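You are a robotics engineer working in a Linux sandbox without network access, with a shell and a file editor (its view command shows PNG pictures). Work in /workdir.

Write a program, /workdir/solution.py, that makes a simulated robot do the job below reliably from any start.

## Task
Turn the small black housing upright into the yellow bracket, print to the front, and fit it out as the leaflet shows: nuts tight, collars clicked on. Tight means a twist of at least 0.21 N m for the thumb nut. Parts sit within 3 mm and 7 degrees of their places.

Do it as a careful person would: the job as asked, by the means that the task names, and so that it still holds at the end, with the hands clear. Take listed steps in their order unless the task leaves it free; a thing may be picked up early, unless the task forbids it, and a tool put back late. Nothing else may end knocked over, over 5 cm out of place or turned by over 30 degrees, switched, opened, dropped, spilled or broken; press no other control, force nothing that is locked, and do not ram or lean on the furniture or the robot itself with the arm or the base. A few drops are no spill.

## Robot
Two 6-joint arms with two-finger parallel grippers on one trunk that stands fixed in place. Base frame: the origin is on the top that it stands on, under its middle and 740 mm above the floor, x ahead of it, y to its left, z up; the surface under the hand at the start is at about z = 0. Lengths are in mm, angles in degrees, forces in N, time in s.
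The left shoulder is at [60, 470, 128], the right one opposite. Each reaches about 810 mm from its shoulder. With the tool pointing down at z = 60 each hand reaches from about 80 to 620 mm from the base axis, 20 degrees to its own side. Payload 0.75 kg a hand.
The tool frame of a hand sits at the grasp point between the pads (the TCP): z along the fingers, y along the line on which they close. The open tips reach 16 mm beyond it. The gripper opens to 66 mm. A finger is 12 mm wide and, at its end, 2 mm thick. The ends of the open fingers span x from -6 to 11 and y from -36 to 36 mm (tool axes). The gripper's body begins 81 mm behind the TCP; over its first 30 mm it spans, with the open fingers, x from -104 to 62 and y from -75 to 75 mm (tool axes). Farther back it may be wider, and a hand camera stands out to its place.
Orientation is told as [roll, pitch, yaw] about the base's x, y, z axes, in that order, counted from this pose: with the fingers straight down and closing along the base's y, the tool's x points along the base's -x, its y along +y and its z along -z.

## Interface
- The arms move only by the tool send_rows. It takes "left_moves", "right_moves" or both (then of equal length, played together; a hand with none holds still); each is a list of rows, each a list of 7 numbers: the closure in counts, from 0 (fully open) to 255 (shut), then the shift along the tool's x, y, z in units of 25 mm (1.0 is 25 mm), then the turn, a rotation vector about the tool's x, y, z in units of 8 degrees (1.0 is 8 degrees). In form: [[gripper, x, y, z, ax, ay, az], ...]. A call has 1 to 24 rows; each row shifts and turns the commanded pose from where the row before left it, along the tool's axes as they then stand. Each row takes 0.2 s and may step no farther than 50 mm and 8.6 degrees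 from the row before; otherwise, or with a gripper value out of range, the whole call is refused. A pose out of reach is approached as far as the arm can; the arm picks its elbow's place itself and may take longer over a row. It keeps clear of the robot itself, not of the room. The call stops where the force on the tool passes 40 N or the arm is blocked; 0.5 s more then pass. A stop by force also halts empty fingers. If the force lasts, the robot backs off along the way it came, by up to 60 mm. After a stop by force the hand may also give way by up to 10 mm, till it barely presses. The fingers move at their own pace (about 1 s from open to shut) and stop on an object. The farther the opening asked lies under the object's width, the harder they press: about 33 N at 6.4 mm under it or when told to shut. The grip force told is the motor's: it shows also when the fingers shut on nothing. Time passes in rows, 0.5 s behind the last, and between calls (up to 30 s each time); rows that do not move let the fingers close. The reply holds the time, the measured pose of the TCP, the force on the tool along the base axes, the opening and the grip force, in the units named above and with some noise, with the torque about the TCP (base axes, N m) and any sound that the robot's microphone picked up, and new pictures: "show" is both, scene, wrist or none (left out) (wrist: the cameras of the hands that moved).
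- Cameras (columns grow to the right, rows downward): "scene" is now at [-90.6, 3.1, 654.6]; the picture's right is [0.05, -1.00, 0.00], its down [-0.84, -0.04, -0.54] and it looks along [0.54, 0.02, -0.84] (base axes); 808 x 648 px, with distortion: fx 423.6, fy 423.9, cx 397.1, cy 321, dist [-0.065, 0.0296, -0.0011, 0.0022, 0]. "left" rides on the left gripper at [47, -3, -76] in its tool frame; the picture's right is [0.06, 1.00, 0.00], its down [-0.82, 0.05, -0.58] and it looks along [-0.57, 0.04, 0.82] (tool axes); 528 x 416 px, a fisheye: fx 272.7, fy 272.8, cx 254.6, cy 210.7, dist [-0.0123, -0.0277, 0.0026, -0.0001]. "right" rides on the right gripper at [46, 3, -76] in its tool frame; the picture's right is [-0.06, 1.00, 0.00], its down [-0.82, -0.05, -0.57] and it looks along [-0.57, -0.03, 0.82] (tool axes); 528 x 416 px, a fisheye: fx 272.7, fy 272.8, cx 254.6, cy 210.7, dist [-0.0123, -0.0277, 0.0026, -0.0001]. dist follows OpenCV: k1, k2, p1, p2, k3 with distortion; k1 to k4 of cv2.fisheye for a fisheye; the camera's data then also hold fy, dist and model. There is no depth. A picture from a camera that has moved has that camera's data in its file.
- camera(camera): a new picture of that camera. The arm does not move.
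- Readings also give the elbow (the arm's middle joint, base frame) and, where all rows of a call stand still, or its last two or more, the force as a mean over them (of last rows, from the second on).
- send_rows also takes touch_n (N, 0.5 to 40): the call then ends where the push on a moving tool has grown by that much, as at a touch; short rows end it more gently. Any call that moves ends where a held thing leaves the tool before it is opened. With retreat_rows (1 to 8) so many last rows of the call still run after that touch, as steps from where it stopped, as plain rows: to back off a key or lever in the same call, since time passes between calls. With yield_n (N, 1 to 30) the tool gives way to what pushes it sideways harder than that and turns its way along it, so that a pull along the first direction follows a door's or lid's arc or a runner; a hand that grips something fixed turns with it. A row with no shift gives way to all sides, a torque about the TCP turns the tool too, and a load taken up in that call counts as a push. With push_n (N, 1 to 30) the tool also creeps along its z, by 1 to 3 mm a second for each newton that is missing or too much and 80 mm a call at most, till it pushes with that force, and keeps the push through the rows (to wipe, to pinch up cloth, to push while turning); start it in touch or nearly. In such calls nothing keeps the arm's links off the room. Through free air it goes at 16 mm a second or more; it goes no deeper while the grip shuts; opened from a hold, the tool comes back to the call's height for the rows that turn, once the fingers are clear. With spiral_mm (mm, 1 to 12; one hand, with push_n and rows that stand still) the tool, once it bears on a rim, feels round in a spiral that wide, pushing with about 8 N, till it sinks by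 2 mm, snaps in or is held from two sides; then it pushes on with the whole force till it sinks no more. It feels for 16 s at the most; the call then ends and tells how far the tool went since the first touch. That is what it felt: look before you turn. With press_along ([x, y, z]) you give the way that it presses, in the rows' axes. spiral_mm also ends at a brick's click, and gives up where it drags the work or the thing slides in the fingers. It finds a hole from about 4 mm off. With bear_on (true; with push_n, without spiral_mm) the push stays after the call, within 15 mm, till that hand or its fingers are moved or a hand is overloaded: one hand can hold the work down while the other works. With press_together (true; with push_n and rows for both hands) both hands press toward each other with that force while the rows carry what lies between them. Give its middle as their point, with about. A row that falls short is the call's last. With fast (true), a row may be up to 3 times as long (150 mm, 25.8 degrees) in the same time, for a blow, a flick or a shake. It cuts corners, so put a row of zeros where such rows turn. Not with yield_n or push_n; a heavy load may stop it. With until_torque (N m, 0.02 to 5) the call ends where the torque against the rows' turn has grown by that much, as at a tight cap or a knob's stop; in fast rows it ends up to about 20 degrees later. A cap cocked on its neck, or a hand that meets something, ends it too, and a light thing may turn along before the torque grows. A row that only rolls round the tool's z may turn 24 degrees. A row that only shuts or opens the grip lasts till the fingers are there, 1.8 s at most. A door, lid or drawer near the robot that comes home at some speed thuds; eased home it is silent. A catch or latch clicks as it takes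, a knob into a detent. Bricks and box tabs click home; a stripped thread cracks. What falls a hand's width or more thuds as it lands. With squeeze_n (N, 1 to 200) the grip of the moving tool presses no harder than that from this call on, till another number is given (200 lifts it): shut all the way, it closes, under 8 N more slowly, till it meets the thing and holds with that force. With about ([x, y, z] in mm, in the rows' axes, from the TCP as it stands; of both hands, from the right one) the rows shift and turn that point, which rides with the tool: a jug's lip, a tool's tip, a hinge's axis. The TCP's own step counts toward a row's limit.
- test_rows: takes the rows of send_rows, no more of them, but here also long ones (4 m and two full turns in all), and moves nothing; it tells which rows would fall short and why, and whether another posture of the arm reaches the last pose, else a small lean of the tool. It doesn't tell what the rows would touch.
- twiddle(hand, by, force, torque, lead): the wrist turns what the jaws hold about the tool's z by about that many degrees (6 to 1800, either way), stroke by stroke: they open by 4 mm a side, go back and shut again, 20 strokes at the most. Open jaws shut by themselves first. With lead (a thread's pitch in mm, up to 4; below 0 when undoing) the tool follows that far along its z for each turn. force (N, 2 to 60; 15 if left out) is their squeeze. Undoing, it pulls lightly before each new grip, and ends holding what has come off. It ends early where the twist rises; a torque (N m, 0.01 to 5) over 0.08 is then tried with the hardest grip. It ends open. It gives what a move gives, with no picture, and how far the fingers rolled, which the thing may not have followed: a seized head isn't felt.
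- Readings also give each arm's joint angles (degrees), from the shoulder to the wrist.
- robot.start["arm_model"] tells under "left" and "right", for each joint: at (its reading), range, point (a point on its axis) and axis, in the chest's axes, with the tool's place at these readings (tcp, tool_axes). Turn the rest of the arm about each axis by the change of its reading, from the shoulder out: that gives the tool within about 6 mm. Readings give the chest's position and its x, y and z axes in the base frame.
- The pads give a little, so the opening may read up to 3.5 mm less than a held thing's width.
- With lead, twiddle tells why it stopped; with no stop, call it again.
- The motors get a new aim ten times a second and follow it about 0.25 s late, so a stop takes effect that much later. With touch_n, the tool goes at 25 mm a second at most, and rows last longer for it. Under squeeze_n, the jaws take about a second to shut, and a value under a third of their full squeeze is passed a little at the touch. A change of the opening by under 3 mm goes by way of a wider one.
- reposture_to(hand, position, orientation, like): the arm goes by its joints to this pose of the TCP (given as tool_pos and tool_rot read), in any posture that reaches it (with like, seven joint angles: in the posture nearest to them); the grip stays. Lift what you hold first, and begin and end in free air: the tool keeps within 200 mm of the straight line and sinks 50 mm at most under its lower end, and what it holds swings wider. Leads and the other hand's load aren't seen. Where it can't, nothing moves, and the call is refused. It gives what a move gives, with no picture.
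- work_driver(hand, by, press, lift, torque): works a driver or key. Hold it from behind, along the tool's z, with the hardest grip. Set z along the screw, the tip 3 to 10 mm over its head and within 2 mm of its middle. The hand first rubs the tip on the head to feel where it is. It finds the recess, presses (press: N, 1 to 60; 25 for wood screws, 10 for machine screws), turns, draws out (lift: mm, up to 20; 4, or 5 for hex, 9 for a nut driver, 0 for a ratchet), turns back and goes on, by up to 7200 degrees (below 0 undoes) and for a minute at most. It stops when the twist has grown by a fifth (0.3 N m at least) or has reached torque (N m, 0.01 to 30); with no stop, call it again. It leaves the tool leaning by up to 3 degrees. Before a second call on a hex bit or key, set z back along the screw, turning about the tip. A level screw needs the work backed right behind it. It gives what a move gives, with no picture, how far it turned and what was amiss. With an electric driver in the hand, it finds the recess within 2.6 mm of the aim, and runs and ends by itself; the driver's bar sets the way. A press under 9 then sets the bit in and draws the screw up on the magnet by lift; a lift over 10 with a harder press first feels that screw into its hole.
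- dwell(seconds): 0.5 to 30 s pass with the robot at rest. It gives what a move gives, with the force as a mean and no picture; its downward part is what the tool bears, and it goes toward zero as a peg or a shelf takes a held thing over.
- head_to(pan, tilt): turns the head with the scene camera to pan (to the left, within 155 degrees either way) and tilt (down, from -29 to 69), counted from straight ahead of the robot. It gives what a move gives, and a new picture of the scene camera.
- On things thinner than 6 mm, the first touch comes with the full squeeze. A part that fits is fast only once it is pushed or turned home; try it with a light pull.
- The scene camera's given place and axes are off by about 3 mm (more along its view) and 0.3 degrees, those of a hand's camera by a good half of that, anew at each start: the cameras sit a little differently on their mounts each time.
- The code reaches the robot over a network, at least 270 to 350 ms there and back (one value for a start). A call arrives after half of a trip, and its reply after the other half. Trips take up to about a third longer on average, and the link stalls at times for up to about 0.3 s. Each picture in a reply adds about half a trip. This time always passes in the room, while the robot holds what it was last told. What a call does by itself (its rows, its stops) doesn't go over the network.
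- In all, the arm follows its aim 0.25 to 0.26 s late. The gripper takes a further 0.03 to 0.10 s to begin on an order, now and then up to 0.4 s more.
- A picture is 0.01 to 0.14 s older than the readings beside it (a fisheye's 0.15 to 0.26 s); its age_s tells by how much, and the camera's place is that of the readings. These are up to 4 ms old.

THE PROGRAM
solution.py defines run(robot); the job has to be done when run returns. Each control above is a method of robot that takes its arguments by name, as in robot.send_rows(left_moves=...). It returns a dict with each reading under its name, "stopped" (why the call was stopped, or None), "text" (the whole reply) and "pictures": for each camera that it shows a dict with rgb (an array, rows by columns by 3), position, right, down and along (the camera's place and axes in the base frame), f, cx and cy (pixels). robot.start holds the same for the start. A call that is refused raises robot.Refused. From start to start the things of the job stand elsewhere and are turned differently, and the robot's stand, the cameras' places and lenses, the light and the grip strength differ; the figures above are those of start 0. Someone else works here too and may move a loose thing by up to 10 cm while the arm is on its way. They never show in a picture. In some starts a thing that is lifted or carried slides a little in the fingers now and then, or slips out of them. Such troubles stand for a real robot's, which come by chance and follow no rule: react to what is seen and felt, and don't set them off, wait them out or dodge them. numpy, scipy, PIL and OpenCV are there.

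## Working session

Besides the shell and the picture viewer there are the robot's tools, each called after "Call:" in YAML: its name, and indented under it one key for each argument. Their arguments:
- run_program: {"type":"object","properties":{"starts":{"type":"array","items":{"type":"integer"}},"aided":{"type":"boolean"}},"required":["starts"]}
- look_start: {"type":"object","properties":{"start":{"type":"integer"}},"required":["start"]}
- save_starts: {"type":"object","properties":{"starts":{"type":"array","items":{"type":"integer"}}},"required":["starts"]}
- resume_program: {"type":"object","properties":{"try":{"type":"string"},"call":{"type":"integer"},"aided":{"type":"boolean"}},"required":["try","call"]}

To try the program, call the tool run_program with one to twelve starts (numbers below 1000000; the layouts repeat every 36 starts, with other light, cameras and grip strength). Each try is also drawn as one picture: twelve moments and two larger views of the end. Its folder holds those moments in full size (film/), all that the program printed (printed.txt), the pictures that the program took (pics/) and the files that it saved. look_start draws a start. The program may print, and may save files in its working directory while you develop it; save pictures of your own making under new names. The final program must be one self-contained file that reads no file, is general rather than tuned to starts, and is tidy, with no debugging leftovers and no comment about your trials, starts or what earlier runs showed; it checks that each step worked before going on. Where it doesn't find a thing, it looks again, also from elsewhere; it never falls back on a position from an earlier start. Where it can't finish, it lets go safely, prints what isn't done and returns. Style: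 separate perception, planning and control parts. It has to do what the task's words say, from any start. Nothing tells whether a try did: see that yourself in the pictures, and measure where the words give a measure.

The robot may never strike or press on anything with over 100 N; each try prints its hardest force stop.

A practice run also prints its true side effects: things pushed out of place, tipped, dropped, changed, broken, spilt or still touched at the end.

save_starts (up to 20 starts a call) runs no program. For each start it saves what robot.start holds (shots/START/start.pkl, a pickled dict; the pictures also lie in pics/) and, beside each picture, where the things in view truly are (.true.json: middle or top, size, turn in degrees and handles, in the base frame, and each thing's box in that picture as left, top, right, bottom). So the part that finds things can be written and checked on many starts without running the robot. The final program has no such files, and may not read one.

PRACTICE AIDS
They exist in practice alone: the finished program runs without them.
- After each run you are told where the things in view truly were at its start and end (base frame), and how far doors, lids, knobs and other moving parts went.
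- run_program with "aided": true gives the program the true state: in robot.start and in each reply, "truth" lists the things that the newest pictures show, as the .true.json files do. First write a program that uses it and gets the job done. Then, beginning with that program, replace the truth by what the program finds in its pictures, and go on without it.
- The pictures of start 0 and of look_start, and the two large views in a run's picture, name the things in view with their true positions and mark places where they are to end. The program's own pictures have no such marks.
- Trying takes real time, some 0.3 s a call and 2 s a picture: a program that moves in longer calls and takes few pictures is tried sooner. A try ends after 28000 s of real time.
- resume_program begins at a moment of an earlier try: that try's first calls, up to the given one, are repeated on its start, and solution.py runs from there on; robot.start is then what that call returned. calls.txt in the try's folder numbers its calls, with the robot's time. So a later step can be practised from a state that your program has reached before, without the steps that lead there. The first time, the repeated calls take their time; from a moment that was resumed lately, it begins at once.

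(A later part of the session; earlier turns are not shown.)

```bash
cd /workdir/dev; cat src/27_survey.py src/30_calib.py
```

```text
def ramp(values, low, high):
    return np.clip((values - low) / (high - low), 0, 1)


class TopView:
    """A picture laid onto the table's plane, in which each thing shows as its shadow from the camera.

    Colours are judged against the table's own, which takes out the light and the shade.
    """
    CELL = 1.5
    CORNER, SIZE = np.array([-150.0, -600.0]), np.array([580, 800])

    def __init__(self, picture, fixed):
        self.picture, self.eye = picture, picture.pose[:3, 3]
        places = self.CORNER + self.CELL * np.moveaxis(np.indices(self.SIZE), 0, -1)
        pixels = picture.project(np.dstack([places, np.zeros(self.SIZE)]))
        self.free = np.float32(picture.shows(pixels) & (np.linalg.norm(places - self.eye[:2], axis=-1) < 3 * self.eye[2]))
        for body in fixed:
            self.cover(body)
        rgb = picture.sample(picture.smooth, pixels)
        bare = (self.free > 0) & (np.abs(places - [280, 0]) < [240, 440]).all(-1)
        self.table = np.median(rgb[bare] if bare.any() else rgb.reshape(-1, 3), 0)
        self.colours = self.classify(rgb)
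        self.colours['paper'] = cv2.morphologyEx(self.colours['white'], cv2.MORPH_CLOSE, np.ones((41, 41)))

    def classify(self, rgb):
        """For each colour, how surely the samples have it."""
        r, g, b = np.moveaxis(np.log((rgb + 8) / (self.table + 8)), -1, 0)
        light, red, blue = (r + g + b) / 3, r - g, b - (r + g) / 2
        orange, green = ramp(red + 0.15 * blue, 0.15, 0.3), ramp(-red, 0.25, 0.45)
        grey = ramp(blue, 0.05, 0.12) * (1 - green)
        return {'orange': orange, 'green': green, 'yellow': ramp(-blue, 0.25, 0.45) * (1 - orange), 'grey': grey,
                'white': grey * ramp(light, -0.05, 0.1), 'black': np.maximum(ramp(-light, 0.6, 0.85) * (1 - green), orange)}

    def shadow(self, body):
        """The outlines of a body's solids, in cells."""
        shape, frame = body
        for solid in shape.solids:
            corners = carry(frame, solid.corners) - self.eye
            flat = self.eye[:2] + corners[:, :2] * self.eye[2] / np.maximum(-corners[:, 2:], 0.06 * self.eye[2])
            yield ((flat - self.CORNER) / self.CELL)[:, ::-1]

    @staticmethod
    def paint(image, outlines, value, margin=0):
        for outline in outlines:
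            hull = cv2.convexHull(np.int32(outline * 16))
            cv2.fillConvexPoly(image, hull, value, cv2.LINE_8, 4)
            if margin:
                cv2.polylines(image, [hull], True, value, 2 * margin, cv2.LINE_8, 4)

    def cover(self, body, margin=3):
        """Leaves what a body hides out of the search."""
        self.paint(self.free, self.shadow(body), 0, margin)

    def shows(self, points):
        cells = np.clip((points[:, :2] - self.CORNER) / self.CELL, 0, self.SIZE - 1).astype(int)
        return self.free[cells[:, 0], cells[:, 1]] > 0

    def visible_share(self, thing):
        inside = np.zeros_like(self.free)
        self.paint(inside, self.shadow(thing.body), 1)
        return (inside * self.free).sum() / max(inside.sum(), 1)

    @staticmethod
    def _window(image, corner, size):
        return cv2.warpAffine(image, np.float32([[1, 0, -corner[0]], [0, 1, -corner[1]]]), tuple(size), flags=cv2.INTER_NEAREST)

    def match(self, thing, reach):
        """Shifts a thing by up to `reach` onto a patch of its colour. Returns how well the two agree, and the thing."""
        outlines = list(self.shadow((thing.kind.face or thing.kind.shape, thing.pose)))
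        corners = np.clip(np.vstack(outlines), -40, self.SIZE[::-1] + 40)
        rim, reach = int(np.clip(0.15 * np.ptp(corners, axis=0).min(), 4, 10)), int(reach / self.CELL)
        low = np.floor(corners.min(0)).astype(int) - rim
        size = np.ceil(corners.max(0)).astype(int) + rim - low
        inside = np.zeros(size[::-1], np.float32)
        self.paint(inside, [outline - low for outline in outlines], 1)
        around = cv2.dilate(inside, np.ones((2 * rim + 1,) * 2)) - inside
        free = self._window(self.free, low - reach, size + 2 * reach)
        colour = self._window(self.colours[thing.kind.colour], low - reach, size + 2 * reach) * free
        common = cv2.matchTemplate(colour, inside, cv2.TM_CCORR)
        union = cv2.matchTemplate(0.25 + 0.75 * free, inside, cv2.TM_CCORR) + cv2.matchTemplate(colour + 0.12 * (1 - free), around, cv2.TM_CCORR)
        score = common / (union + 1)
        best = np.unravel_index(np.argmax(score), score.shape)
        shift = (np.array(best) - reach) * self.CELL * max(0.2, 1 - thing.middle[2] / self.eye[2])
        return float(score[best]), Thing(thing.kind, shifted(thing.pose, [*shift, 0]))

    def settle(self, thing, reach, turns=(0,)):
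        """The place and turn near a thing's that match best, found first roughly and then finely."""
        for angles in (turns, (0, -3, 3, -6, 6), (0, -1.5, 1.5)):
            score, thing = max((self.match(thing.turned(angle), reach) for angle in angles[:1 if thing.spins_freely else None]),
                               key=lambda trial: trial[0])
            reach = 6 + thing.kind.radius / 8
        if thing.kind is CLAMP:
            thing = min(thing, thing.turned(180), key=self._light_at_hole)
        return score, thing

    def _light_at_hole(self, clamp):
        points = carry(clamp.pose, [(x, y, CLAMP.height) for x, y in arc(CLAMP_HOLE, 0, 2.5, count=8)])
        return self.picture.sample(self.picture.smooth, self.picture.project(points)[None]).mean()

    def patches(self, colour, radius):
        """Middle and half the extent of each patch of a colour that suits a thing's radius, the largest first."""
        mask = cv2.morphologyEx(np.uint8(self.colours[colour] * self.free > 0.5), cv2.MORPH_OPEN, np.ones((3, 3)))
        _, _, stats, middles = cv2.connectedComponentsWithStats(mask)
        extents, areas = self.CELL * stats[:, 2:4].max(1) / 2, self.CELL ** 2 * stats[:, 4]
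        whole = (stats[:, :2] > 0).all(1) & (stats[:, :2] + stats[:, 2:4] < self.SIZE[::-1]).all(1) | (colour == 'paper')
        return [(tuple(self.CORNER + self.CELL * middles[n, ::-1]), extents[n]) for n in 1 + np.argsort(-areas[1:])
                if whole[n] and areas[n] > 0.7 * radius ** 2 and extents[n] < 50 + 3 * radius]

    def explain(self, kinds, place, extent):
        """The thing that best explains a patch, and its score. A part is more likely standing, as it was laid out."""
        options = []
        for kind in kinds:
            for rest in (rest for rest in kind.rests if rest != HEAD_DOWN):
                height = Thing(kind, kind.resting(rest)).middle[2]
                under = place + (self.eye[:2] - place) * height / max(self.eye[2], 2 * height)
                turns = range(-45, 46, 15) if kind in (BRACKET, LEAFLET) else range(0, 360, 15)
                score, thing = self.settle(Thing(kind, kind.resting(rest, under)), 8 + 0.6 * extent, turns)
                options.append((score - (0.15 if kind.height < 25 else 0.05) * (kind.round and rest != STANDING), thing))
        return max(options, key=lambda option: option[0])

    def find(self, wanted, known=()):
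        """At most the things that `wanted` lists by their kinds, which have one colour. Known things are tried first."""
        wanted, found, trials = list(wanted), [], {}

        def accept(options, least):
            for score, thing in sorted(options, key=lambda option: -option[0]):
                if score > least and thing.kind in wanted:
                    wanted.remove(thing.kind)
                    found.append(thing)
                    self.cover(thing.body, margin=2)

        accept([self.settle(thing, 10) for thing in known], 0.75)
        while wanted and (fresh := [patch for patch in self.patches(wanted[0].colour, min(kind.radius for kind in wanted))
                                    if patch[0] not in trials]):
            score, thing = trials[fresh[0][0]] = self.explain(set(wanted), *fresh[0])
            log('   patch', np.array(fresh[0][0]), thing.kind.name, round(score, 2))
            if score > 0.6:
                self.cover(thing.body, margin=2)
            if score > 0.8 and len(wanted) == 1:
                break
        accept(trials.values(), 0.55)
        return found


def find_bracket(view):
    for bracket in view.find([BRACKET]):
        fit = fit_edges(view.picture, [bracket.body], [], bracket.pose[:3, 3], [10, 10, 0.01, 0.01, 0.01, 3], reaches=(4, 3, 2, 1.5))
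        return Thing(BRACKET, fit.motion @ bracket.pose)
    return None


def locate(picture, thing, others, any_rest):
    """Where a hand's picture shows a thing that was thought to rest near a pose, or None.

    Its colour tells roughly where it is, its edges tell exactly, and also which way up if that is in doubt.
    """
    kind, guesses, search = thing.kind, [thing], 18
    if kind is not HOUSING and thing.pose[2, 3] < kind.height + 5:
        view, search = TopView(picture, others), 5
        trials = [view.settle(thing, 40, range(-45, 46, 15))]
        trials += [view.settle(Thing(kind, kind.resting(rest, trials[0][1].middle)), 20, range(0, 360, 15)) for rest in kind.rests * any_rest]
        log('   silhouettes', [round(score, 2) for score, _ in trials])
        guesses = [guess for score, guess in trials if score > max(0.5, max(trial[0] for trial in trials) - 0.15)]
    fits = [(fit_resting(picture, guess, others, search), guess) for guess in guesses]
    log('   edges', [(round(fit.score, 2), fit.count, fit.step) for fit, _ in fits])
    fit, guess = max(fits, key=lambda pair: pair[0].score, default=(None, None))
    return Thing(kind, fit.motion @ guess.pose) if fit and fit.score > (0.25 if search == 5 else 0.4) else None


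def shows_in_bore(picture, kind, mouth):
    """Whether the spring or the slider is seen down in a tower."""
    def colours(radii):
        points = [mouth + [x, y, 0] for radius in radii for x, y in arc(0, 0, radius)]
        return picture.sample(picture.smooth, picture.project(points)[None])[0] + 8

    inside, rim = colours((3, 5, 7, 9)), np.median(colours((13, 14)), 0)
    if kind is SPRING:
        return np.percentile(inside[:, 1] / inside[:, 0], 75) > 1.25 * rim[1] / rim[0]
    return np.percentile(inside.sum(1), 85) > 1.4 * rim.sum()


def find_in_place(picture, thing, others):
    """A fitted part as a picture shows it, or None if it is not where it belongs."""
    fit = fit_edges(picture, [thing.body], others, thing.middle, [1.5, 1.5, 1, 0.7, 0.7, 0.01 if thing.spins_freely else 1.5],
                    search=5, depth_doubt=thing.kind.depth_doubt)
    log('   in place', round(fit.score, 2), fit.count, fit.step)
    seated = fit.score > 0.35 and np.linalg.norm(fit.step[:3]) < 4.5 and np.linalg.norm(fit.step[3:]) < 6
    return Thing(thing.kind, shifted(thing.pose, fit.step[:3] * [1, 1, 0])) if seated else None


class PoseError:
    """Kalman filter for how far a tool truly lies from its reading.

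    The error is linear in offsets, scale errors and sag of the joints, an offset of the whole arm and one of
    the tool; the rest is a local term that fades with the distance from the last observation.
    """
    SPREAD = np.r_[0.8, 0.8, 1.0, 2.0, 2.0, 2.0,  [0.5] * 6,  0.2, 0.4, 0.3, 0.6,  3.0, 3.0, 2.0,  1.0, 1.0, 1.0, 0.5, 0.5, 0.5,
                   0.7, 0.7, 0.7, 0.15, 0.15, 0.15]
    USUAL_JOINTS = np.array([60.0, 20.0, 70.0, 0.0, 80.0, 0.0])

    def __init__(self, linkage):
        self.linkage = linkage
        self.state = np.zeros(len(self.SPREAD))
        self.covariance = np.diag(self.SPREAD ** 2)
        self.last_seen = pose()

    def _fading(self, reading):
        step = difference(reading, self.last_seen)
        return np.exp(-np.linalg.norm(step[:3]) / 150 - np.linalg.norm(step[3:]) / 90)

    def _terms(self, reading):
        posture, tcp = self.linkage.posture(reading), reading[:3, 3]
        joints = np.vstack([np.radians(np.cross(posture.axes, tcp - posture.points)).T, posture.axes.T])
        _, shoulder, elbow, wrist = posture.points[:4]
        weights = (((shoulder + elbow) / 2, 8, 1), ((elbow + wrist) / 2, 8, 2), (wrist + 0.35 * (tcp - wrist), 9, 4))
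        torques = [sum(np.cross(place - posture.points[j], -weight * UP) @ posture.axes[j] / 1000
                       for place, weight, last in weights if j <= last) for j in range(1, 5)]
        usual = self.USUAL_JOINTS * [-np.sign(shoulder[1]), 1, 1, 1, 1, 1]
        return np.hstack([joints, joints * np.radians(posture.joints - usual), joints[:, 1:5] * torques, np.eye(6)[:, :3],
                          np.kron(np.eye(2), reading[:3, :3]), np.eye(6)])

    def _carried_to(self, reading):
        keep = np.r_[np.ones(len(self.state) - 6), np.full(6, self._fading(reading))]
        return keep * self.state, self.covariance * np.outer(keep, keep) + np.diag((1 - keep ** 2) * self.SPREAD ** 2)

    def true(self, reading):
        return displaced(reading, self._terms(reading) @ self._carried_to(reading)[0])

    def reading(self, true):
        reading = true
        for _ in range(2):
            reading = displaced(reading, difference(true, self.true(reading)))
        return reading

    def doubt(self, reading):
        """Covariance of the true pose."""
        terms = self._terms(reading)
        return terms @ self._carried_to(reading)[1] @ terms.T

    def learn(self, reading, information, evidence, noise):
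        """Takes in that the true pose lies off the estimate by x, where information @ x = evidence."""
        terms = self._terms(reading)
        state, covariance = self._carried_to(reading)
        soften = np.linalg.inv(np.eye(6) + information @ np.diag(np.square(noise)))
        self.covariance = np.linalg.inv(np.linalg.inv(covariance) + terms.T @ soften @ information @ terms)
        self.state = state + self.covariance @ terms.T @ soften @ evidence
        self.last_seen = reading
```

```bash
cd /workdir/dev; cat src/40_plan.py src/45_choose.py
```

```text
# ======================================================================================
# Planning: reach, clearance and routes
# ======================================================================================

DOWN = np.diag([-1.0, 1.0, -1.0])


def tool_rotation(yaw, pitch=0.0, roll=0.0):
    """A negative pitch leans the wrist toward the camera's side."""
    return Rotation.from_euler('xyz', [roll, pitch, yaw], degrees=True).as_matrix() @ DOWN


def tool_angles(tool):
    """Yaw, pitch and roll of a tool pose."""
    return Rotation.from_matrix(tool[:3, :3] @ DOWN).as_euler('xyz', degrees=True)[::-1]


@dataclass
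class Posture:
    joints: np.ndarray
    points: np.ndarray  # a point on each joint's axis
    axes: np.ndarray
    slack: float        # distance from the nearest limit of reach, in mm or degrees
    tool: np.ndarray

    def bent(self, angles):
        """The tool's pose after each joint has turned on by its angle."""
        tool = self.tool
        for point, axis, angle in zip(self.points[::-1], self.axes[::-1], angles[::-1]):
            tool = nudge(np.r_[0, 0, 0, angle * axis], point) @ tool
        return tool


class Linkage:
    """Kinematics of one arm: a turntable, a shoulder, an elbow and a three-axis wrist."""

    def __init__(self, model, chest):
        points = np.array(model['point']) + chest
        self.shoulder = points[1]
        self.upper = np.linalg.norm(points[3] - points[1])
        self.fore = np.linalg.norm(points[5] - points[3])
        self.hand = np.linalg.norm(np.array(model['tcp']) + chest - points[5])
        self.crank = angle_between(points[3] - points[1], UP) - model['at'][1]
        self.limits = np.array(model['range'], float)[[0, 1, 3, 4, 5, 6]]
        self.limits[4, 0] = 8.0

    def posture(self, tool):
        wrist = tool[:3, 3] - self.hand * tool[:3, 2]
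        span = wrist - self.shoulder
        length = np.linalg.norm(span)
        spare = self.upper + self.fore - 4 - length
        length = np.clip(length, 50, self.upper + self.fore - 0.1)
        at_shoulder = np.degrees(np.arccos((self.upper ** 2 + length ** 2 - self.fore ** 2) / (2 * self.upper * length)))
        at_elbow = np.degrees(np.arccos((self.upper ** 2 + self.fore ** 2 - length ** 2) / (2 * self.upper * self.fore)))
        lean = angle_between(span, UP) - at_shoulder
        table = turn([0, 0, heading(span)])
        elbow = self.shoulder + table @ turn([0, lean, 0]) @ UP * self.upper
        forearm = table @ turn([0, lean + 90 - at_elbow, 0])
        z, y = forearm.T @ tool[:3, 2], forearm.T @ tool[:3, 1]
        roll, bend = np.degrees(np.arctan2(z[1], -z[2])), np.degrees(np.arccos(np.clip(z[0], -1, 1)))
        y = turn([0, -bend, 0]) @ turn([-roll, 0, 0]) @ y
        joints = np.array([heading(span), lean - self.crank, 180 - at_elbow + self.crank, roll, bend, heading(y[1:])])
        x, y, z = carry(tool, [-6, 0, -71]) - self.shoulder * [1, 1, 0]
        off_foot = np.linalg.norm([x, y, max(0, z - 62)]) - 170  # the robot keeps its gripper this far from the arm's foot
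        slack = min(spare, off_foot, np.hypot(*span[:2]) / 2 - 45, *(joints - self.limits[:, 0]), *(self.limits[:, 1] - joints))
        axes = [UP, table[:, 1], table[:, 1], forearm[:, 0], forearm @ turn([roll, 0, 0])[:, 1], tool[:3, 2]]
        return Posture(joints, np.array([self.shoulder, self.shoulder, elbow, wrist, wrist, wrist]), np.array(axes), slack, tool)


def gripper_spheres(opening):
    """Rows of x, y, z and radius in the tool frame that cover the gripper."""
    spheres = [(47, 0, -76, 14), (0, 0, -135, 38), (0, 0, -168, 38), (0, 0, -200, 38)]
    spheres += [(x, y, z, 12) for x in (-92, -66) for y in (-11, 11) for z in (-93, -115)]
    spheres += [(x * (1 - abs(y) / 150), y, -93, 12) for x in (-22, 22) for y in (-63, -42, -21, 0, 21, 42, 63)]
    for z, x0, x1, y0, y1 in ((15, -2, 8, 1, 2), (0, -8, 11, 2, 9), (-15, -14, 14, 3, 16), (-30, -19, 17, 4, 23),
                              (-45, -25, 20, 6, 30), (-65, -25, 25, 7, 36)):
        spheres += [(x, s * (opening / 2 + y), z, 0) for s in (-1, 1) for x in (x0, (x0 + x1) / 2, x1) for y in (y0, y1)]
    spheres = np.array(spheres, float)
    spheres[:, 3] += np.clip((FINGER_TIP - spheres[:, 2]) / 25, 0.1, 4)  # the farther from the tips, the less is known
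    return spheres


class Surroundings:
    """What one arm has to keep clear of, with the gripper as it is and with what it holds."""

    def __init__(self, linkage, bodies, opening, load=None):
        self.linkage = linkage
        self.solids = [(solid, inverse(frame), carry(frame, solid.centre)) for shape, frame in bodies for solid in shape.solids
                       if np.ptp(solid.corners, axis=0).min() > 1]
        self.spheres = gripper_spheres(opening)
        if load is not None:
            shape, frame = load
            points = carry(frame, shape.points[::max(1, len(shape.points) // 120)])
            self.spheres = np.vstack([self.spheres, np.c_[points, np.zeros(len(points))]])

    def clearance(self, tool, posture=None, enough=40.0, table=True):
        """Distance of the arm from everything, up to `enough`."""
        _, shoulder, elbow, wrist = (posture or self.linkage.posture(tool)).points[:4]
        share = np.linspace(0, 1, 9)[:, None]
        points = np.vstack([carry(tool, self.spheres[:, :3]), wrist + share * (elbow - wrist), elbow + share[:6] * (shoulder - elbow)])
        radii = np.r_[self.spheres[:, 3], np.full(15, 36.0)]
        heights = points[:, 2] - radii
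        least = min(enough, heights.min() if table else heights[radii > 2].min())
        for solid, frame, centre in self.solids:
            near = np.linalg.norm(points - centre, axis=1) - radii < solid.radius + least
            if near.any():
                least = min(least, (solid.distance(carry(frame, points[near])) - radii[near]).min())
        return least

    def room(self, points):
        """Distance of each point from everything."""
        return np.min([solid.distance(carry(frame, points)) for solid, frame, _ in self.solids], 0)

    def lowest(self, tool):
        return (carry(tool, self.spheres[:, :3])[:, 2] - self.spheres[:, 3]).min()

    def passable(self, path, margins):
        """Whether the arm can follow the poses, and keep the margin that goes with each."""
        postures = []
        for tool, margin in zip(path, margins):
            posture = self.linkage.posture(tool)
            if posture.slack < -1 and np.isfinite(margin) or postures and np.abs(posture.joints - postures[-1].joints).max() > 45:
                return False
            postures.append(posture)
        order = np.argsort(np.abs(np.arange(len(path)) - len(path) / 2))
        return all(self.clearance(path[i], postures[i], margins[i] + 1) >= margins[i] for i in order)


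def leg(start, goal, way=0, step=35.0):
    """Poses along a straight line, without the first; `way` adds a full turn of yaw."""
    begin = tool_angles(start)
    change = wrapped(tool_angles(goal) - begin) + [360 * way, 0, 0]
    shift = goal[:3, 3] - start[:3, 3]
    count = int(max(1, np.ceil(np.linalg.norm(shift) / step), np.ceil(np.linalg.norm(change) / 7)))
    return [pose(start[:3, 3] + t * shift, tool_rotation(*(begin + t * change))) for t in np.arange(1, count + 1) / count]


def plan_route(surroundings, start, goal):
    """The shortest clear route that rises, crosses (in a bow if need be) and sinks; None if there is none.

    It rather crosses above the height of the loose parts, for they may have been moved.
    """
    ends = [surroundings.clearance(start), surroundings.clearance(goal)]
    here, there = start[:3, 3], goal[:3, 3]
    inward = unit(surroundings.linkage.shoulder * [1, 1, 0] - (here + there) / 2 * [1, 1, 0])
    aside = np.cross(UP, unit((there - here) * [1, 1, 0]))
    long_way = -int(np.sign(wrapped(tool_angles(goal)[0] - tool_angles(start)[0])))
    heights = (0, 20, 45, 80, 120, 170, 230)
    low = [60 - surroundings.lowest(end) if np.linalg.norm((there - here)[:2]) > 40 else 0 for end in (start, goal)]
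    options = [(rise + sink + 3 * max(0, low[0] - rise) + 3 * max(0, low[1] - sink) + 1.5 * np.linalg.norm(bow) + 200 * abs(way)
                + 0.2 * abs(here[2] + rise - there[2] - sink), rise, sink, bow, way)
               for rise, sink in itertools.product(heights, repeat=2)
               for bow in (np.zeros(3), 80 * inward, 90 * aside, -90 * aside, 180 * aside, -180 * aside)
               for way in (0, long_way)]
    options.sort(key=lambda option: option[0])
    for margin in (20.0, 8.0):
        ups = {rise: leg(start, shifted(start, rise * UP)) if rise else [] for rise in heights}
        downs = {sink: leg(shifted(goal, sink * UP), goal, step=25.0) if sink else [] for sink in heights}
        ups = {rise: up for rise, up in ups.items() if surroundings.passable(up, [min(margin, ends[0] - 2)] * len(up))}
        downs = {sink: down for sink, down in downs.items() if surroundings.passable(down, [min(margin, ends[1] - 2)] * len(down))}
        for _, rise, sink, bow, way in options:
            if rise not in ups or sink not in downs:
                continue
            top = shifted(start, rise * UP)
            across = leg(top, shifted(goal, sink * UP), way, 20.0 if bow.any() else 35.0)
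            across = [shifted(tool, bow * np.sin(np.pi * (n + 1) / len(across))) for n, tool in enumerate(across)]
            margins = [min(margin, *(clear - 2 + 0.25 * np.linalg.norm(tool[:3, 3] - end) for clear, end in zip(ends, (here, there))))
                       for tool in across]
            if surroundings.passable([top] + across, [-np.inf] + margins):
                return ups[rise] + across + downs[sink]
    return None


def pointing(target, yaw, pitch, point=TIP):
    """The tool pose that brings a point of the tool frame to a target."""
    rotation = tool_rotation(yaw, pitch)
    return pose(np.asarray(target) - rotation @ point, rotation)


def leaning(tool, pivot, toward, angle):
    return nudge(np.r_[0, 0, 0, angle * np.cross(UP, toward)], pivot) @ tool


# Pitches of a grasp in the thing's frame, each with the effort that it costs.
ANY_PITCH = {0: 0, -12: 0.5, 12: 1, 22: 3, -22: 3.5, 32: 6, -32: 8, 42: 12, -42: 14, -50: 20}
FITTING_PITCH = {0: 0, 12: 0.5, -12: 1.5, 22: 3, 32: 6, -22: 9, -32: 24}  # the flatter the camera looks, the worse it aims
TURNING_PITCH = {-48: 0, 48: 2, -40: 2, 40: 4, -55: 4, 55: 4}
HEAD_DOWN_PITCH = {180 - pitch: effort for pitch, effort in TURNING_PITCH.items()}


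def grasps(kind, frame, pitches):
    """The ways to grip a thing in a pose with the fingers level: their effort, their yaw and the tool's pose in its frame."""
    yaws = range(0, 360, 15) if Thing(kind, frame).spins_freely else (90, 270) if abs(frame[2, 1]) > 0.7 else (0, 180)
    for (pitch, effort), yaw in itertools.product(pitches.items(), yaws):
        grip, tip = np.array(kind.grip, float), TIP
        if kind.round and pitches in (TURNING_PITCH, HEAD_DOWN_PITCH):
            grip[2], tip = max(grip[2], 9) if pitches is TURNING_PITCH else kind.height - 9, TIP - 4 * UP
        yield effort, yaw, pointing(grip, yaw, pitch, tip)


@dataclass
class Transfer:
    side: str
    grasp: np.ndarray  # the tool's pose in the thing's frame
    goal: np.ndarray   # the thing's pose at the end
    effort: float


def total_effort(plan):
    return sum(transfer.effort + 8 for transfer in plan)


class Chooser:
    """Picks the arm and the grasp that take a thing from one pose to another, shunning tool poses that have failed."""

    def __init__(self, linkages, bodies, kind, failed=()):
        self.kind, self.failed = kind, failed
        self.around = {(side, extra): Surroundings(linkage, bodies, min(FULL_OPENING, kind.width + extra))
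                       for side, linkage in linkages.items() for extra in (8, 18)}
        self.known = {}

    def effort(self, side, tool, lift=None):
        """How awkward it is to come down to a tool pose, to pick up or, by `lift`, to put down; infinite if it cannot be done."""
        key = (side, lift, *np.round(tool[:3].ravel(), 1))
            self.known[key] = self._effort(self.around[side, 8 if lift else 18], tool, lift or 45)
            if not lift and self.known[key] > 25:
                self.known[key] = min(self.known[key], 15 + self._effort(self.around[side, 8], tool, 45))
            for step in (difference(tool, failed) for hand, failed in self.failed if hand == side):
                self.known[key] += 30 * np.exp(-np.sum((step / [25, 25, 100, 20, 20, 35]) ** 2))

    @staticmethod
    def _effort(around, tool, lift):
        tools = [tool, shifted(tool, lift * UP)]
        postures = [around.linkage.posture(each) for each in tools]
        slack = min(posture.slack for posture in postures)
        if slack < 4 or tool[2, 2] > -0.55:
            return np.inf
        clear = min(around.clearance(each, posture, 14, table=False) for each, posture in zip(tools, postures))
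        if clear < 0:
            return np.inf
        *_, roll, bend, twist = np.abs(postures[0].joints)
        return 30 / (clear + 1) + 0.4 * max(0, 25 - slack) + 0.03 * roll + 0.02 * twist + 0.4 * max(0, 35 - bend)

    def best(self, start, goal, pitches, lift):
        """The easiest transfer, or None."""
        spins = range(0, 360, 15) if Thing(self.kind, goal).spins_freely else (0,)
        best = Transfer('', pose(), goal, np.inf)
        for side, (base, yaw, grasp) in itertools.product(('left', 'right'), grasps(self.kind, start, pitches)):
            if base < best.effort and (effort := base + self.effort(side, start @ grasp)) < best.effort:
                for end in (goal @ pose(rotation=turn((spin - yaw * self.kind.round) * UP)) for spin in spins):
                    if (total := effort + self.effort(side, end @ grasp, lift)) < best.effort:
                        best = Transfer(side, grasp, end, total)
        return best if best.side else None

    def easiest(self, frame, pitches, lift=None):
        """The least effort of getting at a thing in a pose, and the arm for it."""
        return min((base + self.effort(side, frame @ grasp, lift), side)
                   for side in ('left', 'right') for base, _, grasp in grasps(self.kind, frame, pitches))

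    def spots(self, ends, sides):
        """Free places on the table, the handiest first for a way between two ends and for the arms that serve them."""
        grid = np.array([(x, y, 12.0) for x in range(30, 500, 20) for y in range(-400, 401, 20)])
        around = self.around[sides[0], 8]
        room, headroom = around.room(grid) - self.kind.radius, around.room(grid + 108 * UP)
        cost = 0.3 * np.maximum(0, 50 - room) + 0.15 * np.maximum(0, 120 - headroom)
        cost += 0.01 * sum(np.linalg.norm(grid - end[:3, 3], axis=1) for end in ends)
        for side, easy in zip(sides, (540, 480)):
            reach = np.linalg.norm(grid[:, :2] - self.around[side, 8].linkage.shoulder[:2], axis=1)
            cost += 0.1 * np.maximum(0, reach - easy) + 0.1 * np.maximum(0, 270 - reach)
        cost[room < 18] = np.inf
        for _ in range(12):
            if np.isfinite(cost.min()):
                best = grid[np.argmin(cost)]
                cost[np.linalg.norm(grid - best, axis=1) < 45] = np.inf
                yield best

    def stops(self, spot, rest):
        """The poses in which the thing can rest on a spot."""
        thing = Thing(self.kind, self.kind.resting(rest, spot))
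        return [thing.pose] if thing.spins_freely else [thing.turned(yaw).pose for yaw in range(0, 360, 30)]

    def plan(self, start, goal, pitches, lift):
        """The first transfers toward the goal: one if that does, else two with a stop on the table. Empty if there are none.

        A thing that lies is stood up at the stop; one that stands on its head is laid on its side first.
        """
        upright, head_down = start[2, 2] > 0.9, start[2, 2] < -0.9
        direct = self.best(start, goal, pitches, lift) if upright else None
        if direct and direct.effort < 28:
            return [direct]
        plans = [[direct]] if direct else []
        first_pitches = ANY_PITCH if upright else HEAD_DOWN_PITCH if head_down else TURNING_PITCH
        efforts, sides = zip(self.easiest(start, first_pitches), self.easiest(goal, pitches, lift))
        for spot in self.spots((start, goal), sides) if np.isfinite(efforts).all() else ():
            for stop in self.stops(spot, LYING if head_down else STANDING):
                second = self.best(stop, pose(spot * [1, 1, 0]), TURNING_PITCH, 30) if head_down else self.best(stop, goal, pitches, lift)
                if first := second and self.best(start, stop, first_pitches, 30):
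                    plans.append([first, second])
            if len(plans) > 2:
                break
        return min(plans, key=total_effort, default=[])

    def ways_down(self, side, tool, in_hand):
        """Poses on the table in which a hand can leave what it holds."""
        for rest in self.kind.rests:
            for spot in self.spots([tool], (side, side)):
                thing = Thing(self.kind, self.kind.resting(rest, spot))
                effort, yaw = min((self.effort(side, thing.turned(yaw).pose @ inverse(in_hand), 30), yaw) for yaw in range(0, 360, 15))
                if np.isfinite(effort):
                    yield thing.turned(yaw).pose


def plan_strokes(surroundings, grip, outward):
    """The tool pose from which the last joint can turn a nut farthest, and by how much.

    The hand leans `outward` where the housing leaves too little room.
    """
    options = []
    for lean in (0, 3, 5, 7):
        tools = [leaning(pointing(grip, yaw, 0, FINGER_TIP * UP), grip, outward, lean) for yaw in range(360, 0, -6)]
        postures = [surroundings.linkage.posture(tool) for tool in tools]
        free = [posture.slack > 3 and surroundings.clearance(tool, posture, 5) > 2 for tool, posture in zip(tools, postures)]
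        for first in np.flatnonzero(free):
            count = 0
            while count < 28 and free[(first + count + 1) % 60]:
                count += 1
            middle = postures[first].joints[5] + 3 * count
            options.append((6 * count - 5 * lean - 0.01 * abs(middle), first, tools[first], 6.0 * count))
    return max(options, key=lambda option: option[:2])[2:] if options else (None, 0.0)
```

```bash
cd /workdir/dev; cat src/47_bench.py src/50_arm.py
```

```text
@dataclass(eq=False)
class Step:
    """One part to be fitted."""
    name: str
    kind: Kind
    place: np.ndarray     # the pose in which the hand leaves it, in the frame of its base
    entry: float          # how far above that it first meets what it goes into or onto
    within: float         # how near it has to get before the hand may let go
    base: str = ''        # the step whose part it goes into or onto, if not the bracket
    snug: bool = False    # whether it has so little play that it has to be tipped in
    point: tuple = (0, 0, 0)  # the point of the part that has to be lined up best
    pitches: dict = field(default_factory=lambda: FITTING_PITCH)
    aside: tuple = (0, 0, 0)  # how far the part keeps to the side, in its own frame, until it is nearly down
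    sinks: float = 0.0        # how far it goes on down after the hand has left it


def assembly_steps():
    """The leaflet's steps in their order."""
    sides = (('right', -1), ('left', 1))
    towers = (('short', SHORT_MOUTH), ('tall', TALL_MOUTH))
    steps = [Step('housing', HOUSING, pose(POCKET_FLOOR * UP), WALL_TOP - POCKET_FLOOR, 4, pitches={-10: 0, 0: 1, -20: 2, 10: 3, -30: 5})]
    steps += [Step(f'{name} toe clamp', CLAMP, pose([0, s * (STUD_Y - CLAMP_HOLE + 0.5), PEDESTAL_TOP], turn(90 * s * UP)),
                   STUD_TOP - PEDESTAL_TOP, 2, point=(CLAMP_HOLE, 0, 0), aside=(6, 0, 0)) for name, s in sides]
    steps += [Step(f'{name} thumb nut', NUT, pose([0, s * STUD_Y, STUD_TOP - 9.5]), 9.5, 3) for name, s in sides]
    steps += [Step('spring', SPRING, pose(TALL_MOUTH - 32 * UP), 32, 12, 'housing', sinks=41.5),
              Step('slider', SLIDER, pose(TALL_MOUTH - 7.5 * UP), 7.5, 2, 'housing', snug=True, sinks=21.5)]
    steps += [Step(f'{name} spout', SPOUT, pose(mouth - 14 * UP), 14, 2, 'housing', snug=True) for name, mouth in towers]
    steps += [Step(f'{name} collar', COLLAR, pose(2 * UP), 48, 8, f'{name} spout', point=(0, 0, 17)) for name, _ in towers]
    return steps


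class Bench:
    """What is known of the things on the table, and what is still to be done with them."""

    def __init__(self, linkages):
        self.linkages = linkages
        self.robot = robot_shape([linkage.shoulder for linkage in linkages.values()])
        self.steps = assembly_steps()
        self.bracket = self.leaflet = None
        self.loose = []
        self.fitted = {}
        self.presumed = None  # a part that has left the hand near its place, but has not been seen there yet
        self.failed = []      # arms and tool poses that have led to trouble
        self.fallen = set()   # kinds of which a part has been lost, and may rest in any way

    @property
    def placed(self):
        return [thing for thing in (*self.fitted.values(), self.presumed) if thing]

    @property
    def to_do(self):
        return [step for step in self.steps if step.name not in self.fitted]

    def parts(self, kind):
        return [thing for thing in self.loose if thing.kind is kind]

    def lacks(self, kind):
        return len(self.parts(kind)) < sum(step.kind is kind for step in self.to_do)

    def clutter(self, *without):
        return [thing.body for thing in self.loose + self.placed if thing not in without]

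    def bodies(self, *without):
        return [(self.robot, pose())] + [thing.body for thing in (self.bracket, self.leaflet) if thing] + self.clutter(*without)

    def goal(self, step):
        return self.fitted.get(step.base, self.bracket).pose @ step.place

    def take_in(self, picture, own=()):
        """Finds the things in a picture; those that it cannot show stay where they were. Returns its top view."""
        view = TopView(picture, [(self.robot, pose()), *own, *(thing.body for thing in self.placed)])
        if not self.bracket:
            self.bracket = find_bracket(view)
        if self.bracket:
            view.cover(self.bracket.body)
        if not own:
            self.leaflet, = view.find([LEAFLET], [self.leaflet] if self.leaflet else []) or [self.leaflet]
        if self.leaflet:
            view.cover(self.leaflet.body)
        for colour in ('black', 'orange', 'yellow', 'green', 'grey'):
            known = [thing for thing in self.loose if thing.kind.colour == colour]
            hidden = [thing for thing in known if view.visible_share(thing) < 0.7]
            found = view.find([step.kind for step in self.to_do if step.kind.colour == colour], known)
            self.loose = [thing for thing in self.loose if thing not in known] + found
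            for thing in hidden:
                if self.lacks(thing.kind) and all(np.linalg.norm(thing.middle - other.middle) > 20 for other in found):
                    self.loose.append(thing)
        return view

    def chooser(self, thing, more=()):
        return Chooser(self.linkages, self.bodies(thing) + list(more), thing.kind, self.failed)

    def plan(self, step):
        """The loose part that is easiest to bring to a step's place, and the transfers for it."""
        for _ in range(5):
            options = [(thing, self.chooser(thing).plan(thing.pose, self.goal(step), step.pitches, step.entry + 24))
                       for thing in self.parts(step.kind)]
            thing, plan = min((option for option in options if option[1]), default=(None, []), key=lambda option: total_effort(option[1]))
            if not plan or self.can_carry(thing, plan[0], step.entry + 24 if len(plan) == 1 else 26):
                break
            self.failed.append((plan[0].side, thing.pose @ plan[0].grasp))
        return thing, plan

    def can_carry(self, thing, transfer, lift):
        """Whether there is a route for a transfer."""
        around = Surroundings(self.linkages[transfer.side], self.bodies(thing), thing.kind.width, (thing.kind.shape, inverse(transfer.grasp)))
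        return bool(plan_route(around, shifted(thing.pose @ transfer.grasp, 30 * UP), shifted(transfer.goal @ transfer.grasp, lift * UP)))

    def plan_clearing(self):
        """A part that the upright housing would put out of reach, and a transfer that takes it elsewhere first."""
        housing = [(HOUSING.shape, self.goal(self.steps[0]))]
        for thing in self.loose:
            chooser = self.chooser(thing, housing)
            if thing.kind is not HOUSING and thing.pose[2, 2] > 0.9 and chooser.easiest(thing.pose, ANY_PITCH)[0] > 40:
                side = self.chooser(thing).easiest(thing.pose, ANY_PITCH)[1]
                for spot in chooser.spots([thing.pose], (side, side)):
                    for stop in chooser.stops(spot, STANDING):
                        if chooser.easiest(stop, ANY_PITCH)[0] < 12 and (transfer := self.chooser(thing).best(thing.pose, stop, ANY_PITCH, 30)):
                            return thing, transfer
        return None, None

    def opening_for(self, side, thing, tool):
        """How wide the fingers can be to come down around a thing."""
        for opening in thing.kind.width + np.array([20, 14, 8]):
            if Surroundings(self.linkages[side], self.bodies(thing), opening).clearance(tool, enough=4, table=False) > 2.5:
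                break
        return opening

    def plan_turning(self, nut, grip):
        """The arm that is to turn a nut, the nearer one if it can, with the tool pose at which a stroke begins and its length."""
        outward = unit((grip - self.bracket.middle) * [1, 1, 0])
        for side in sorted(self.linkages, key=lambda side: -self.linkages[side].shoulder @ outward):
            start, stroke = plan_strokes(Surroundings(self.linkages[side], self.bodies(nut), NUT.width + 10), grip, outward)
            if stroke > 20:
                return side, start, stroke
        return None, None, 0.0

    def views_of(self, target):
        """Arms and tool poses from which a hand's camera sees a point, the steepest first."""
        bodies = self.bodies()
        around = {side: Surroundings(linkage, bodies, FULL_OPENING) for side, linkage in self.linkages.items()}
        for pitch, yaw, side in itertools.product((15, -10, 35, -30), (0, 45, -45, 90, -90, 135, -135, 180), around):
            view = pointing(target, yaw, pitch, CAMERA + 190 * SIGHT)
            eye = carry(view, CAMERA)
            if (around[side].linkage.posture(view).slack > 8 and around[side].clearance(view) > 20
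                    and around[side].room(np.linspace(eye, target, 16)[:-3]).min() > 5):
                yield side, view

    def hiding_places(self, view):
        """Points of the table that a top view does not show, each standing for those around it."""
        grid = np.array([(x, y, 10.0) for x in range(-120, 640, 20) for y in range(-540, 541, 20)])
        hidden = grid[~view.shows(grid) & (Surroundings(None, self.bodies(), 0).room(grid) > 12)]
        while len(hidden):
            near = np.linalg.norm(hidden[:, None] - hidden, axis=2) < 110
            best = np.argmax(np.minimum(near.sum(1), 12) - 0.02 * np.linalg.norm(hidden - self.bracket.pose[:3, 3], axis=1))
            yield hidden[best]
            hidden = hidden[~near[best]]


def parking_pose(linkage):
    """Out of the scene camera's and the other arm's way."""
    return pose(linkage.shoulder + [240, 0, 130], DOWN)


def calibration_views(surroundings, bracket):
    """Tool poses from which the hand's camera sees the bracket in different ways."""
    shoulder = surroundings.linkage.shoulder
    side, ahead = np.sign(shoulder[1]), heading(bracket.middle - shoulder)
    for yaw, pitch, back, along in ((0, -20, 170, 30), (55, -15, 120, 60), (-40, -35, 110, 0), (0, 0, 100, 80),
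                                    (-60, 0, 110, 90), (30, -30, 150, 30), (-20, -25, 130, 70), (20, -10, 140, 90)):
        view = pointing(carry(bracket.pose, [0, along * side, 50]), ahead + yaw * side, pitch, TIP + [0, 0, back])
        if surroundings.linkage.posture(view).slack > 5 and surroundings.clearance(view) > 30:
            yield view


# ======================================================================================
# Control: one arm
# ======================================================================================

# The twist is read with the wrist's friction in it, so these lie well above the 0.21 N m that a nut needs.
TWIST_WANTED, TWIST_ENOUGH = 0.37, 0.31


def joint_play(posture):
    """How far friction holds each joint back from its aim; the shoulder's grows with the reach."""
    return np.array([0.13, 0.3 + 0.0017 * np.hypot(*(posture.points[3] - posture.points[0])[:2]), 0.38, 0.18, 0.2, 0.18])


def closure_for(opening):
    return 255 * (1 - np.clip(opening / FULL_OPENING, 0, 1))


class Trouble(Exception):
    """A step did not go as planned."""


class Mishap(Trouble):
    """A part may have fallen or been knocked over."""

    def __init__(self, kind, message):
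        super().__init__(message)
        self.kind = kind


class Link:
    """The robot's controls and its newest readings."""

    def __init__(self, robot):
        self.robot = robot
        self.readings = robot.start
        self.clicks = 0  # catches that were heard to take, less those heard to let go

    def call(self, control, **arguments):
        try:
            reply = getattr(self.robot, control)(**arguments)
        except self.robot.Refused as refusal:
            raise Trouble(f'{control} was refused: {refusal}') from refusal
        heard = reply.get('heard') or ''
        self.clicks += heard.count('snap') - heard.count('pop')
        if 'left_tool_pos' in reply:
            self.readings = reply
        return reply

    def picture(self, camera):
        return Picture(self.call('camera', camera=camera)['pictures'][camera])


class Arm:
    """Moves one hand. `aim` is what the motors are told, `reading` what they tell, `tool` where the hand truly is."""

    def __init__(self, link, side):
        start = link.readings
        self.link, self.side = link, side
        self.linkage = Linkage(start['arm_model'][side], np.array(start['chest position']))
        self.error = PoseError(self.linkage)
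        self.aim = self.reading
        self.told_mount = inverse(self.reading) @ Picture(start['pictures'][side]).pose
        self.mount = self.told_mount
        self.mount_doubt = np.diag([2.5, 2.5, 2.5, 0.1, 0.1, 0.1]) ** 2
        self.closure = 0.0
        self.held = None
        self.in_hand = self.as_gripped = None
        self.parked = False

    def read(self, name):
        return self.link.readings[f'{self.side}_{name}']

    @property
    def reading(self):
        return pose(self.read('tool_pos'), tool_rotation(*self.read('tool_rot')[::-1]))

    @property
    def tool(self):
        return self.error.true(self.reading)

    @property
    def opening(self):
        return self.read('width')

    @property
    def twist(self):
        """The torque with which the hand turns what it holds."""
        return float(-np.dot(self.read('torque'), self.reading[:3, 2]))

    def send(self, rows, **options):
        """Sends shifts and turns along the tool's axes. Tells whether they all ran."""
        for first in range(0, len(rows), 24):
            batch = rows[first:first + 24]
            moves = [[float(value) for value in (self.closure, *row[:3] / 25, *row[3:] / 8)] for row in batch]
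            reply = self.link.call('send_rows', **{f'{self.side}_moves': moves}, **options)
            short = reply['stopped'] or 'out of reach' in reply['text']
            for row in batch:
                self.aim = self.reading if short else self.aim @ pose(row[:3], turn(row[3:]))
            if self.held and ('left the tool' in reply['text'] or self.opening < self.held.kind.width - 9):
                kind, self.held = self.held.kind, None
                raise Mishap(kind, f'the {kind.name} has slipped out of the fingers')
            if short:
                return False
        return True

    def play(self, aims, rest=0, **options):
        """Sends aims, and then some rows at rest. Tells whether they all ran."""
        rows, last = [], self.aim
        for aim in aims:
            step = difference(aim, last)
            count = int(np.ceil(max(np.linalg.norm(step[:3]) / 48, np.linalg.norm(step[3:]) / 8.4, 0.1)))
            for _ in range(count):
                rows.append((step.reshape(2, 3) @ last[:3, :3]).ravel() / count)
                last = displaced(last, step / count)
        return self.send(rows + [np.zeros(6)] * rest, **options)

    def lead(self, posture):
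        """By how much each joint's aim is ahead of it."""
        play = joint_play(posture)
        return np.clip(wrapped(self.linkage.posture(self.aim).joints - posture.joints), -play, play)

    def follow(self, path, touching=False):
        """Moves along true poses, leading each joint by as much as its friction holds it back."""
        posture = self.linkage.posture(self.reading)
        lead, run, aims = self.lead(posture), np.zeros(6), []
        for tool in path:
            before, posture = posture, self.linkage.posture(self.error.reading(tool))
            play, step = joint_play(posture), posture.joints - before.joints
            lead, run = np.clip(lead + play * step / 0.06, -play, play), np.clip(run + step, -1.5, 1.5)
            aims.append(posture.bent(lead))
        arrived = self.play(aims, rest=1)
        if arrived and not touching:
            # In free air a joint trails by its play at most; the rest is gravity's, and is left out of the aim.
            posture = self.linkage.posture(self.reading)
            self.aim = posture.bent(np.where(np.abs(run) == 1.5, lead, self.lead(posture)))
        return arrived

    def relax(self):
        """Aims at where the hand is, so that it neither creeps nor presses."""
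        self.play(leg(self.aim, self.reading, step=6))

    def sparing_shoulder(self, goal, point):
        """The goal, leaned a little about a point where that saves the shoulder from turning back through its play."""
        now = self.linkage.posture(self.reading)
        way = np.sign(np.round(self.lead(now)[1]))
        for angle in sorted(np.arange(-3, 3.1, 0.25), key=abs):
            leaned = nudge(np.r_[0, 0, 0, angle * now.axes[1]], carry(goal, point)) @ goal
            if way * (self.linkage.posture(self.error.reading(leaned)).joints[1] - now.joints[1]) >= 0:
                return leaned
        return goal

    def lower(self, goal, heights, point=TIP, touching=False):
        """Comes down toward a goal in stages; each stage makes up for the miss of the one before."""
        for height in heights:
            self.follow(leg(self.tool, self.sparing_shoulder(shifted(goal, height * UP), point), step=16), touching)
            log('   lower', height, -self.miss(shifted(goal, height * UP), point), turn_vector(goal[:3, :3].T @ self.tool[:3, :3]))

    def rise(self, height):
        self.follow(leg(self.tool, shifted(self.tool, height * UP), step=12))

    def miss(self, goal, point):
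        """What a point of the tool frame still has to go to its place at the goal."""
        return carry(goal, point) - carry(self.tool, point)

    def bear(self, aims=(), rest=0, force=2.5):
        """Follows aims, or rests, while it sinks slowly until it bears on something. Returns how far it sank."""
        before = self.reading[2, 3]
        complete = self.play(aims, rest, push_n=force, press_along=[float(value) for value in -self.tool[2, :3]])
        sunk = before - self.reading[2, 3]
        if complete:
            self.aim = shifted(self.aim, -sunk * UP)
        return sunk

    def sink(self, depth):
        """Sinks by a depth, or as far as it can."""
        while depth > 0:
            rows = int(np.clip(1.6 * depth, 6, 24))
            sunk = self.bear(rest=rows)
            if sunk < 0.25 * rows:
                return
            depth -= sunk

    def feel_in(self, goal, point, within, twist=0.0):
        """Lowers a part to a goal step by step; where it is held up, it hops and tries a little aside.

        The arm is soft, so a step that is held up presses only lightly. Tells whether the part has got there.
        """
        aim = goal
        for hop in range(14):
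            height, drop = -self.miss(goal, point)[2], 4.0
            while True:
                wanted = max(height - drop, -2.0)
                self.lower(aim, [wanted], point, touching=True)
                before, height = height, -self.miss(goal, point)[2]
                log('feel', hop, -self.miss(goal, point), 'F', self.read('force'))
                if height < 0.5 or before - height < 0.35 * (before - wanted):
                    break
                drop = min(drop + 1.5, 8.0)
            if height <= within:
                break
            angle = 2.4 * hop
            aside = 0.8 * np.sqrt(hop) * np.array([np.cos(angle), np.sin(angle), 0])
            aim = nudge(np.r_[aside, 0, 0, twist * np.sin(1.7 * hop)], carry(goal, point)) @ goal
            self.follow(leg(self.tool, shifted(aim, (height + 4) * UP)))
        self.relax()
        return height <= within

    def tip_in(self, mouth, point, lean=8.0):
        """Gets a close-fitting part into a bore: tipped, its low edge dips in and leads it as it slides across.

        `mouth` is the tool pose at which the part's end, `point`, stands upright in the mouth of the bore.
        """
        pivot, ahead = carry(mouth, point), unit(mouth[:3, 0] * [1, 1, 0])
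        ahead = max((ahead, -ahead), key=lambda way: min(15, self.linkage.posture(leaning(mouth, pivot, way, lean)).slack))
        aside = np.cross(UP, ahead)
        for offset in (0.0, 1.8, -1.8):
            self.lower(shifted(leaning(mouth, pivot, ahead, lean), offset * aside - 3 * ahead), (10, 4), point)
            self.sink(6)
            for _ in range(3):
                log('tip', offset, -self.miss(mouth, point) @ np.c_[ahead, aside, UP], 'F', self.read('force'))
                if self.miss(mouth, point)[2] > 5.5:
                    break
                self.bear([shifted(self.aim, 0.55 * k * ahead + 1.8 * np.sin(k * np.pi / 2) * aside) for k in range(1, 9)])
            log('tipped', offset, -self.miss(mouth, point) @ np.c_[ahead, aside, UP], 'F', self.read('force'))
            self.relax()
            if self.miss(mouth, point)[2] > 3:
                self.bear([leaning(self.aim, carry(self.aim, point), ahead, -lean * share) for share in np.linspace(0.2, 1, 5)])
                self.relax()
                return True
            self.rise(12)
        return False

    def click_on(self, clicks):
        """Presses the held part down, harder and harder, until the count of clicks is reached. Tells whether it is."""
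        if self.link.clicks < clicks:
            self.sink(6)
        for _ in range(9):
            if self.link.clicks >= clicks or self.read('force')[2] > 20:
                break
            self.play([shifted(self.aim, -2.5 * UP)], rest=3)
            log('   press', self.tool[:3, 3], self.read('force'))
        self.relax()
        return self.link.clicks >= clicks

    def roll(self, opening, angle, pace=24.0, **options):
        """Sets the fingers, then turns the last joint alone. Tells whether it turned all the way."""
        self.closure = closure_for(opening)
        count = int(abs(angle) // pace) + 1
        return self.send([np.zeros(6)] + [np.r_[0, 0, 0, angle / count * UP]] * count, **options)

    def tighten(self, room):
        """Turns what the fingers hold in small steps, until it is tight or they slip. Returns the greatest twist."""
        most = 0.0
        for count in range(int(room / 3)):
            self.play([self.aim @ pose(rotation=turn(3 * UP))], rest=2)
            most = max(most, self.twist)
            log('   tighten', round(self.twist, 2), self.opening)
            if most > TWIST_WANTED or self.twist < most - 0.15 or count > 3 and most < 0.12:
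                break
        self.relax()
        return most

    def set_fingers(self, opening):
        self.closure = closure_for(opening)
        self.play([], rest=1)

    def take(self, thing):
        """Notes that the fingers have shut on a thing, which has drawn it into their middle."""
        self.held, self.in_hand = thing, inverse(self.tool) @ thing.pose
        self.in_hand[1, 3] -= carry(self.in_hand, thing.kind.grip)[1]
        self.as_gripped = self.in_hand

    def let_go(self):
        """Opens a little and draws the fingers off the held thing."""
        thing, self.held = Thing(self.held.kind, self.tool @ self.in_hand), None
        self.relax()
        self.set_fingers(thing.kind.width + 10)
        self.rise(thing.top - carry(self.tool, TIP)[2] + 22)

    def look(self):
        """A picture of the hand's camera, placed where the camera is believed to be."""
        picture = self.link.picture(self.side)
        picture.reading = picture.pose @ inverse(self.told_mount)
        self.place_camera(picture)
        return picture

    def place_camera(self, picture):
        picture.tool = self.error.true(picture.reading)
        picture.pose = picture.tool @ self.mount

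    def own_bodies(self, picture):
        """The fingers and what they hold."""
        bodies = [(finger_shape(self.opening), picture.tool)]
        return bodies + ([(self.held.kind.shape, picture.tool @ self.in_hand)] if self.held else [])

    def calibrate_mount(self, picture):
        """Finds the camera's place on the gripper from where it sees the open fingers."""
        picture.pose = self.mount
        fit = fit_fingers(picture, self.opening, self.mount_doubt)
        if fit.score > 0.6:
            self.mount = inverse(fit.motion) @ self.mount
            self.mount_doubt = np.linalg.inv(np.linalg.inv(self.mount_doubt) + fit.information)
        self.place_camera(picture)
        return fit

    def localise(self, picture, fixed, others):
        """Learns where the hand is from the fixed bodies in its picture."""
        doubt = self.error.doubt(picture.reading)
        blur = np.sqrt(np.trace(doubt[:3, :3])) * 1.5 + np.sqrt(np.trace(doubt[3:, 3:])) * 5
        fit = fit_edges(picture, fixed, others + self.own_bodies(picture), picture.tool[:3, 3], 4 * doubt + np.diag([1, 1, 1, 0.1, 0.1, 0.1]),
                        search=int(np.clip(2 * blur, 8, 44)), reaches=(10, 6, 4, 2.5) if blur > 8 else (5, 3, 2))
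        if fit.score > 0.5 and fit.count > 40:
            self.error.learn(picture.reading, fit.information, -fit.evidence, [0.15, 0.15, 0.15, 0.05, 0.05, 0.05])
            self.place_camera(picture)
        return fit
```

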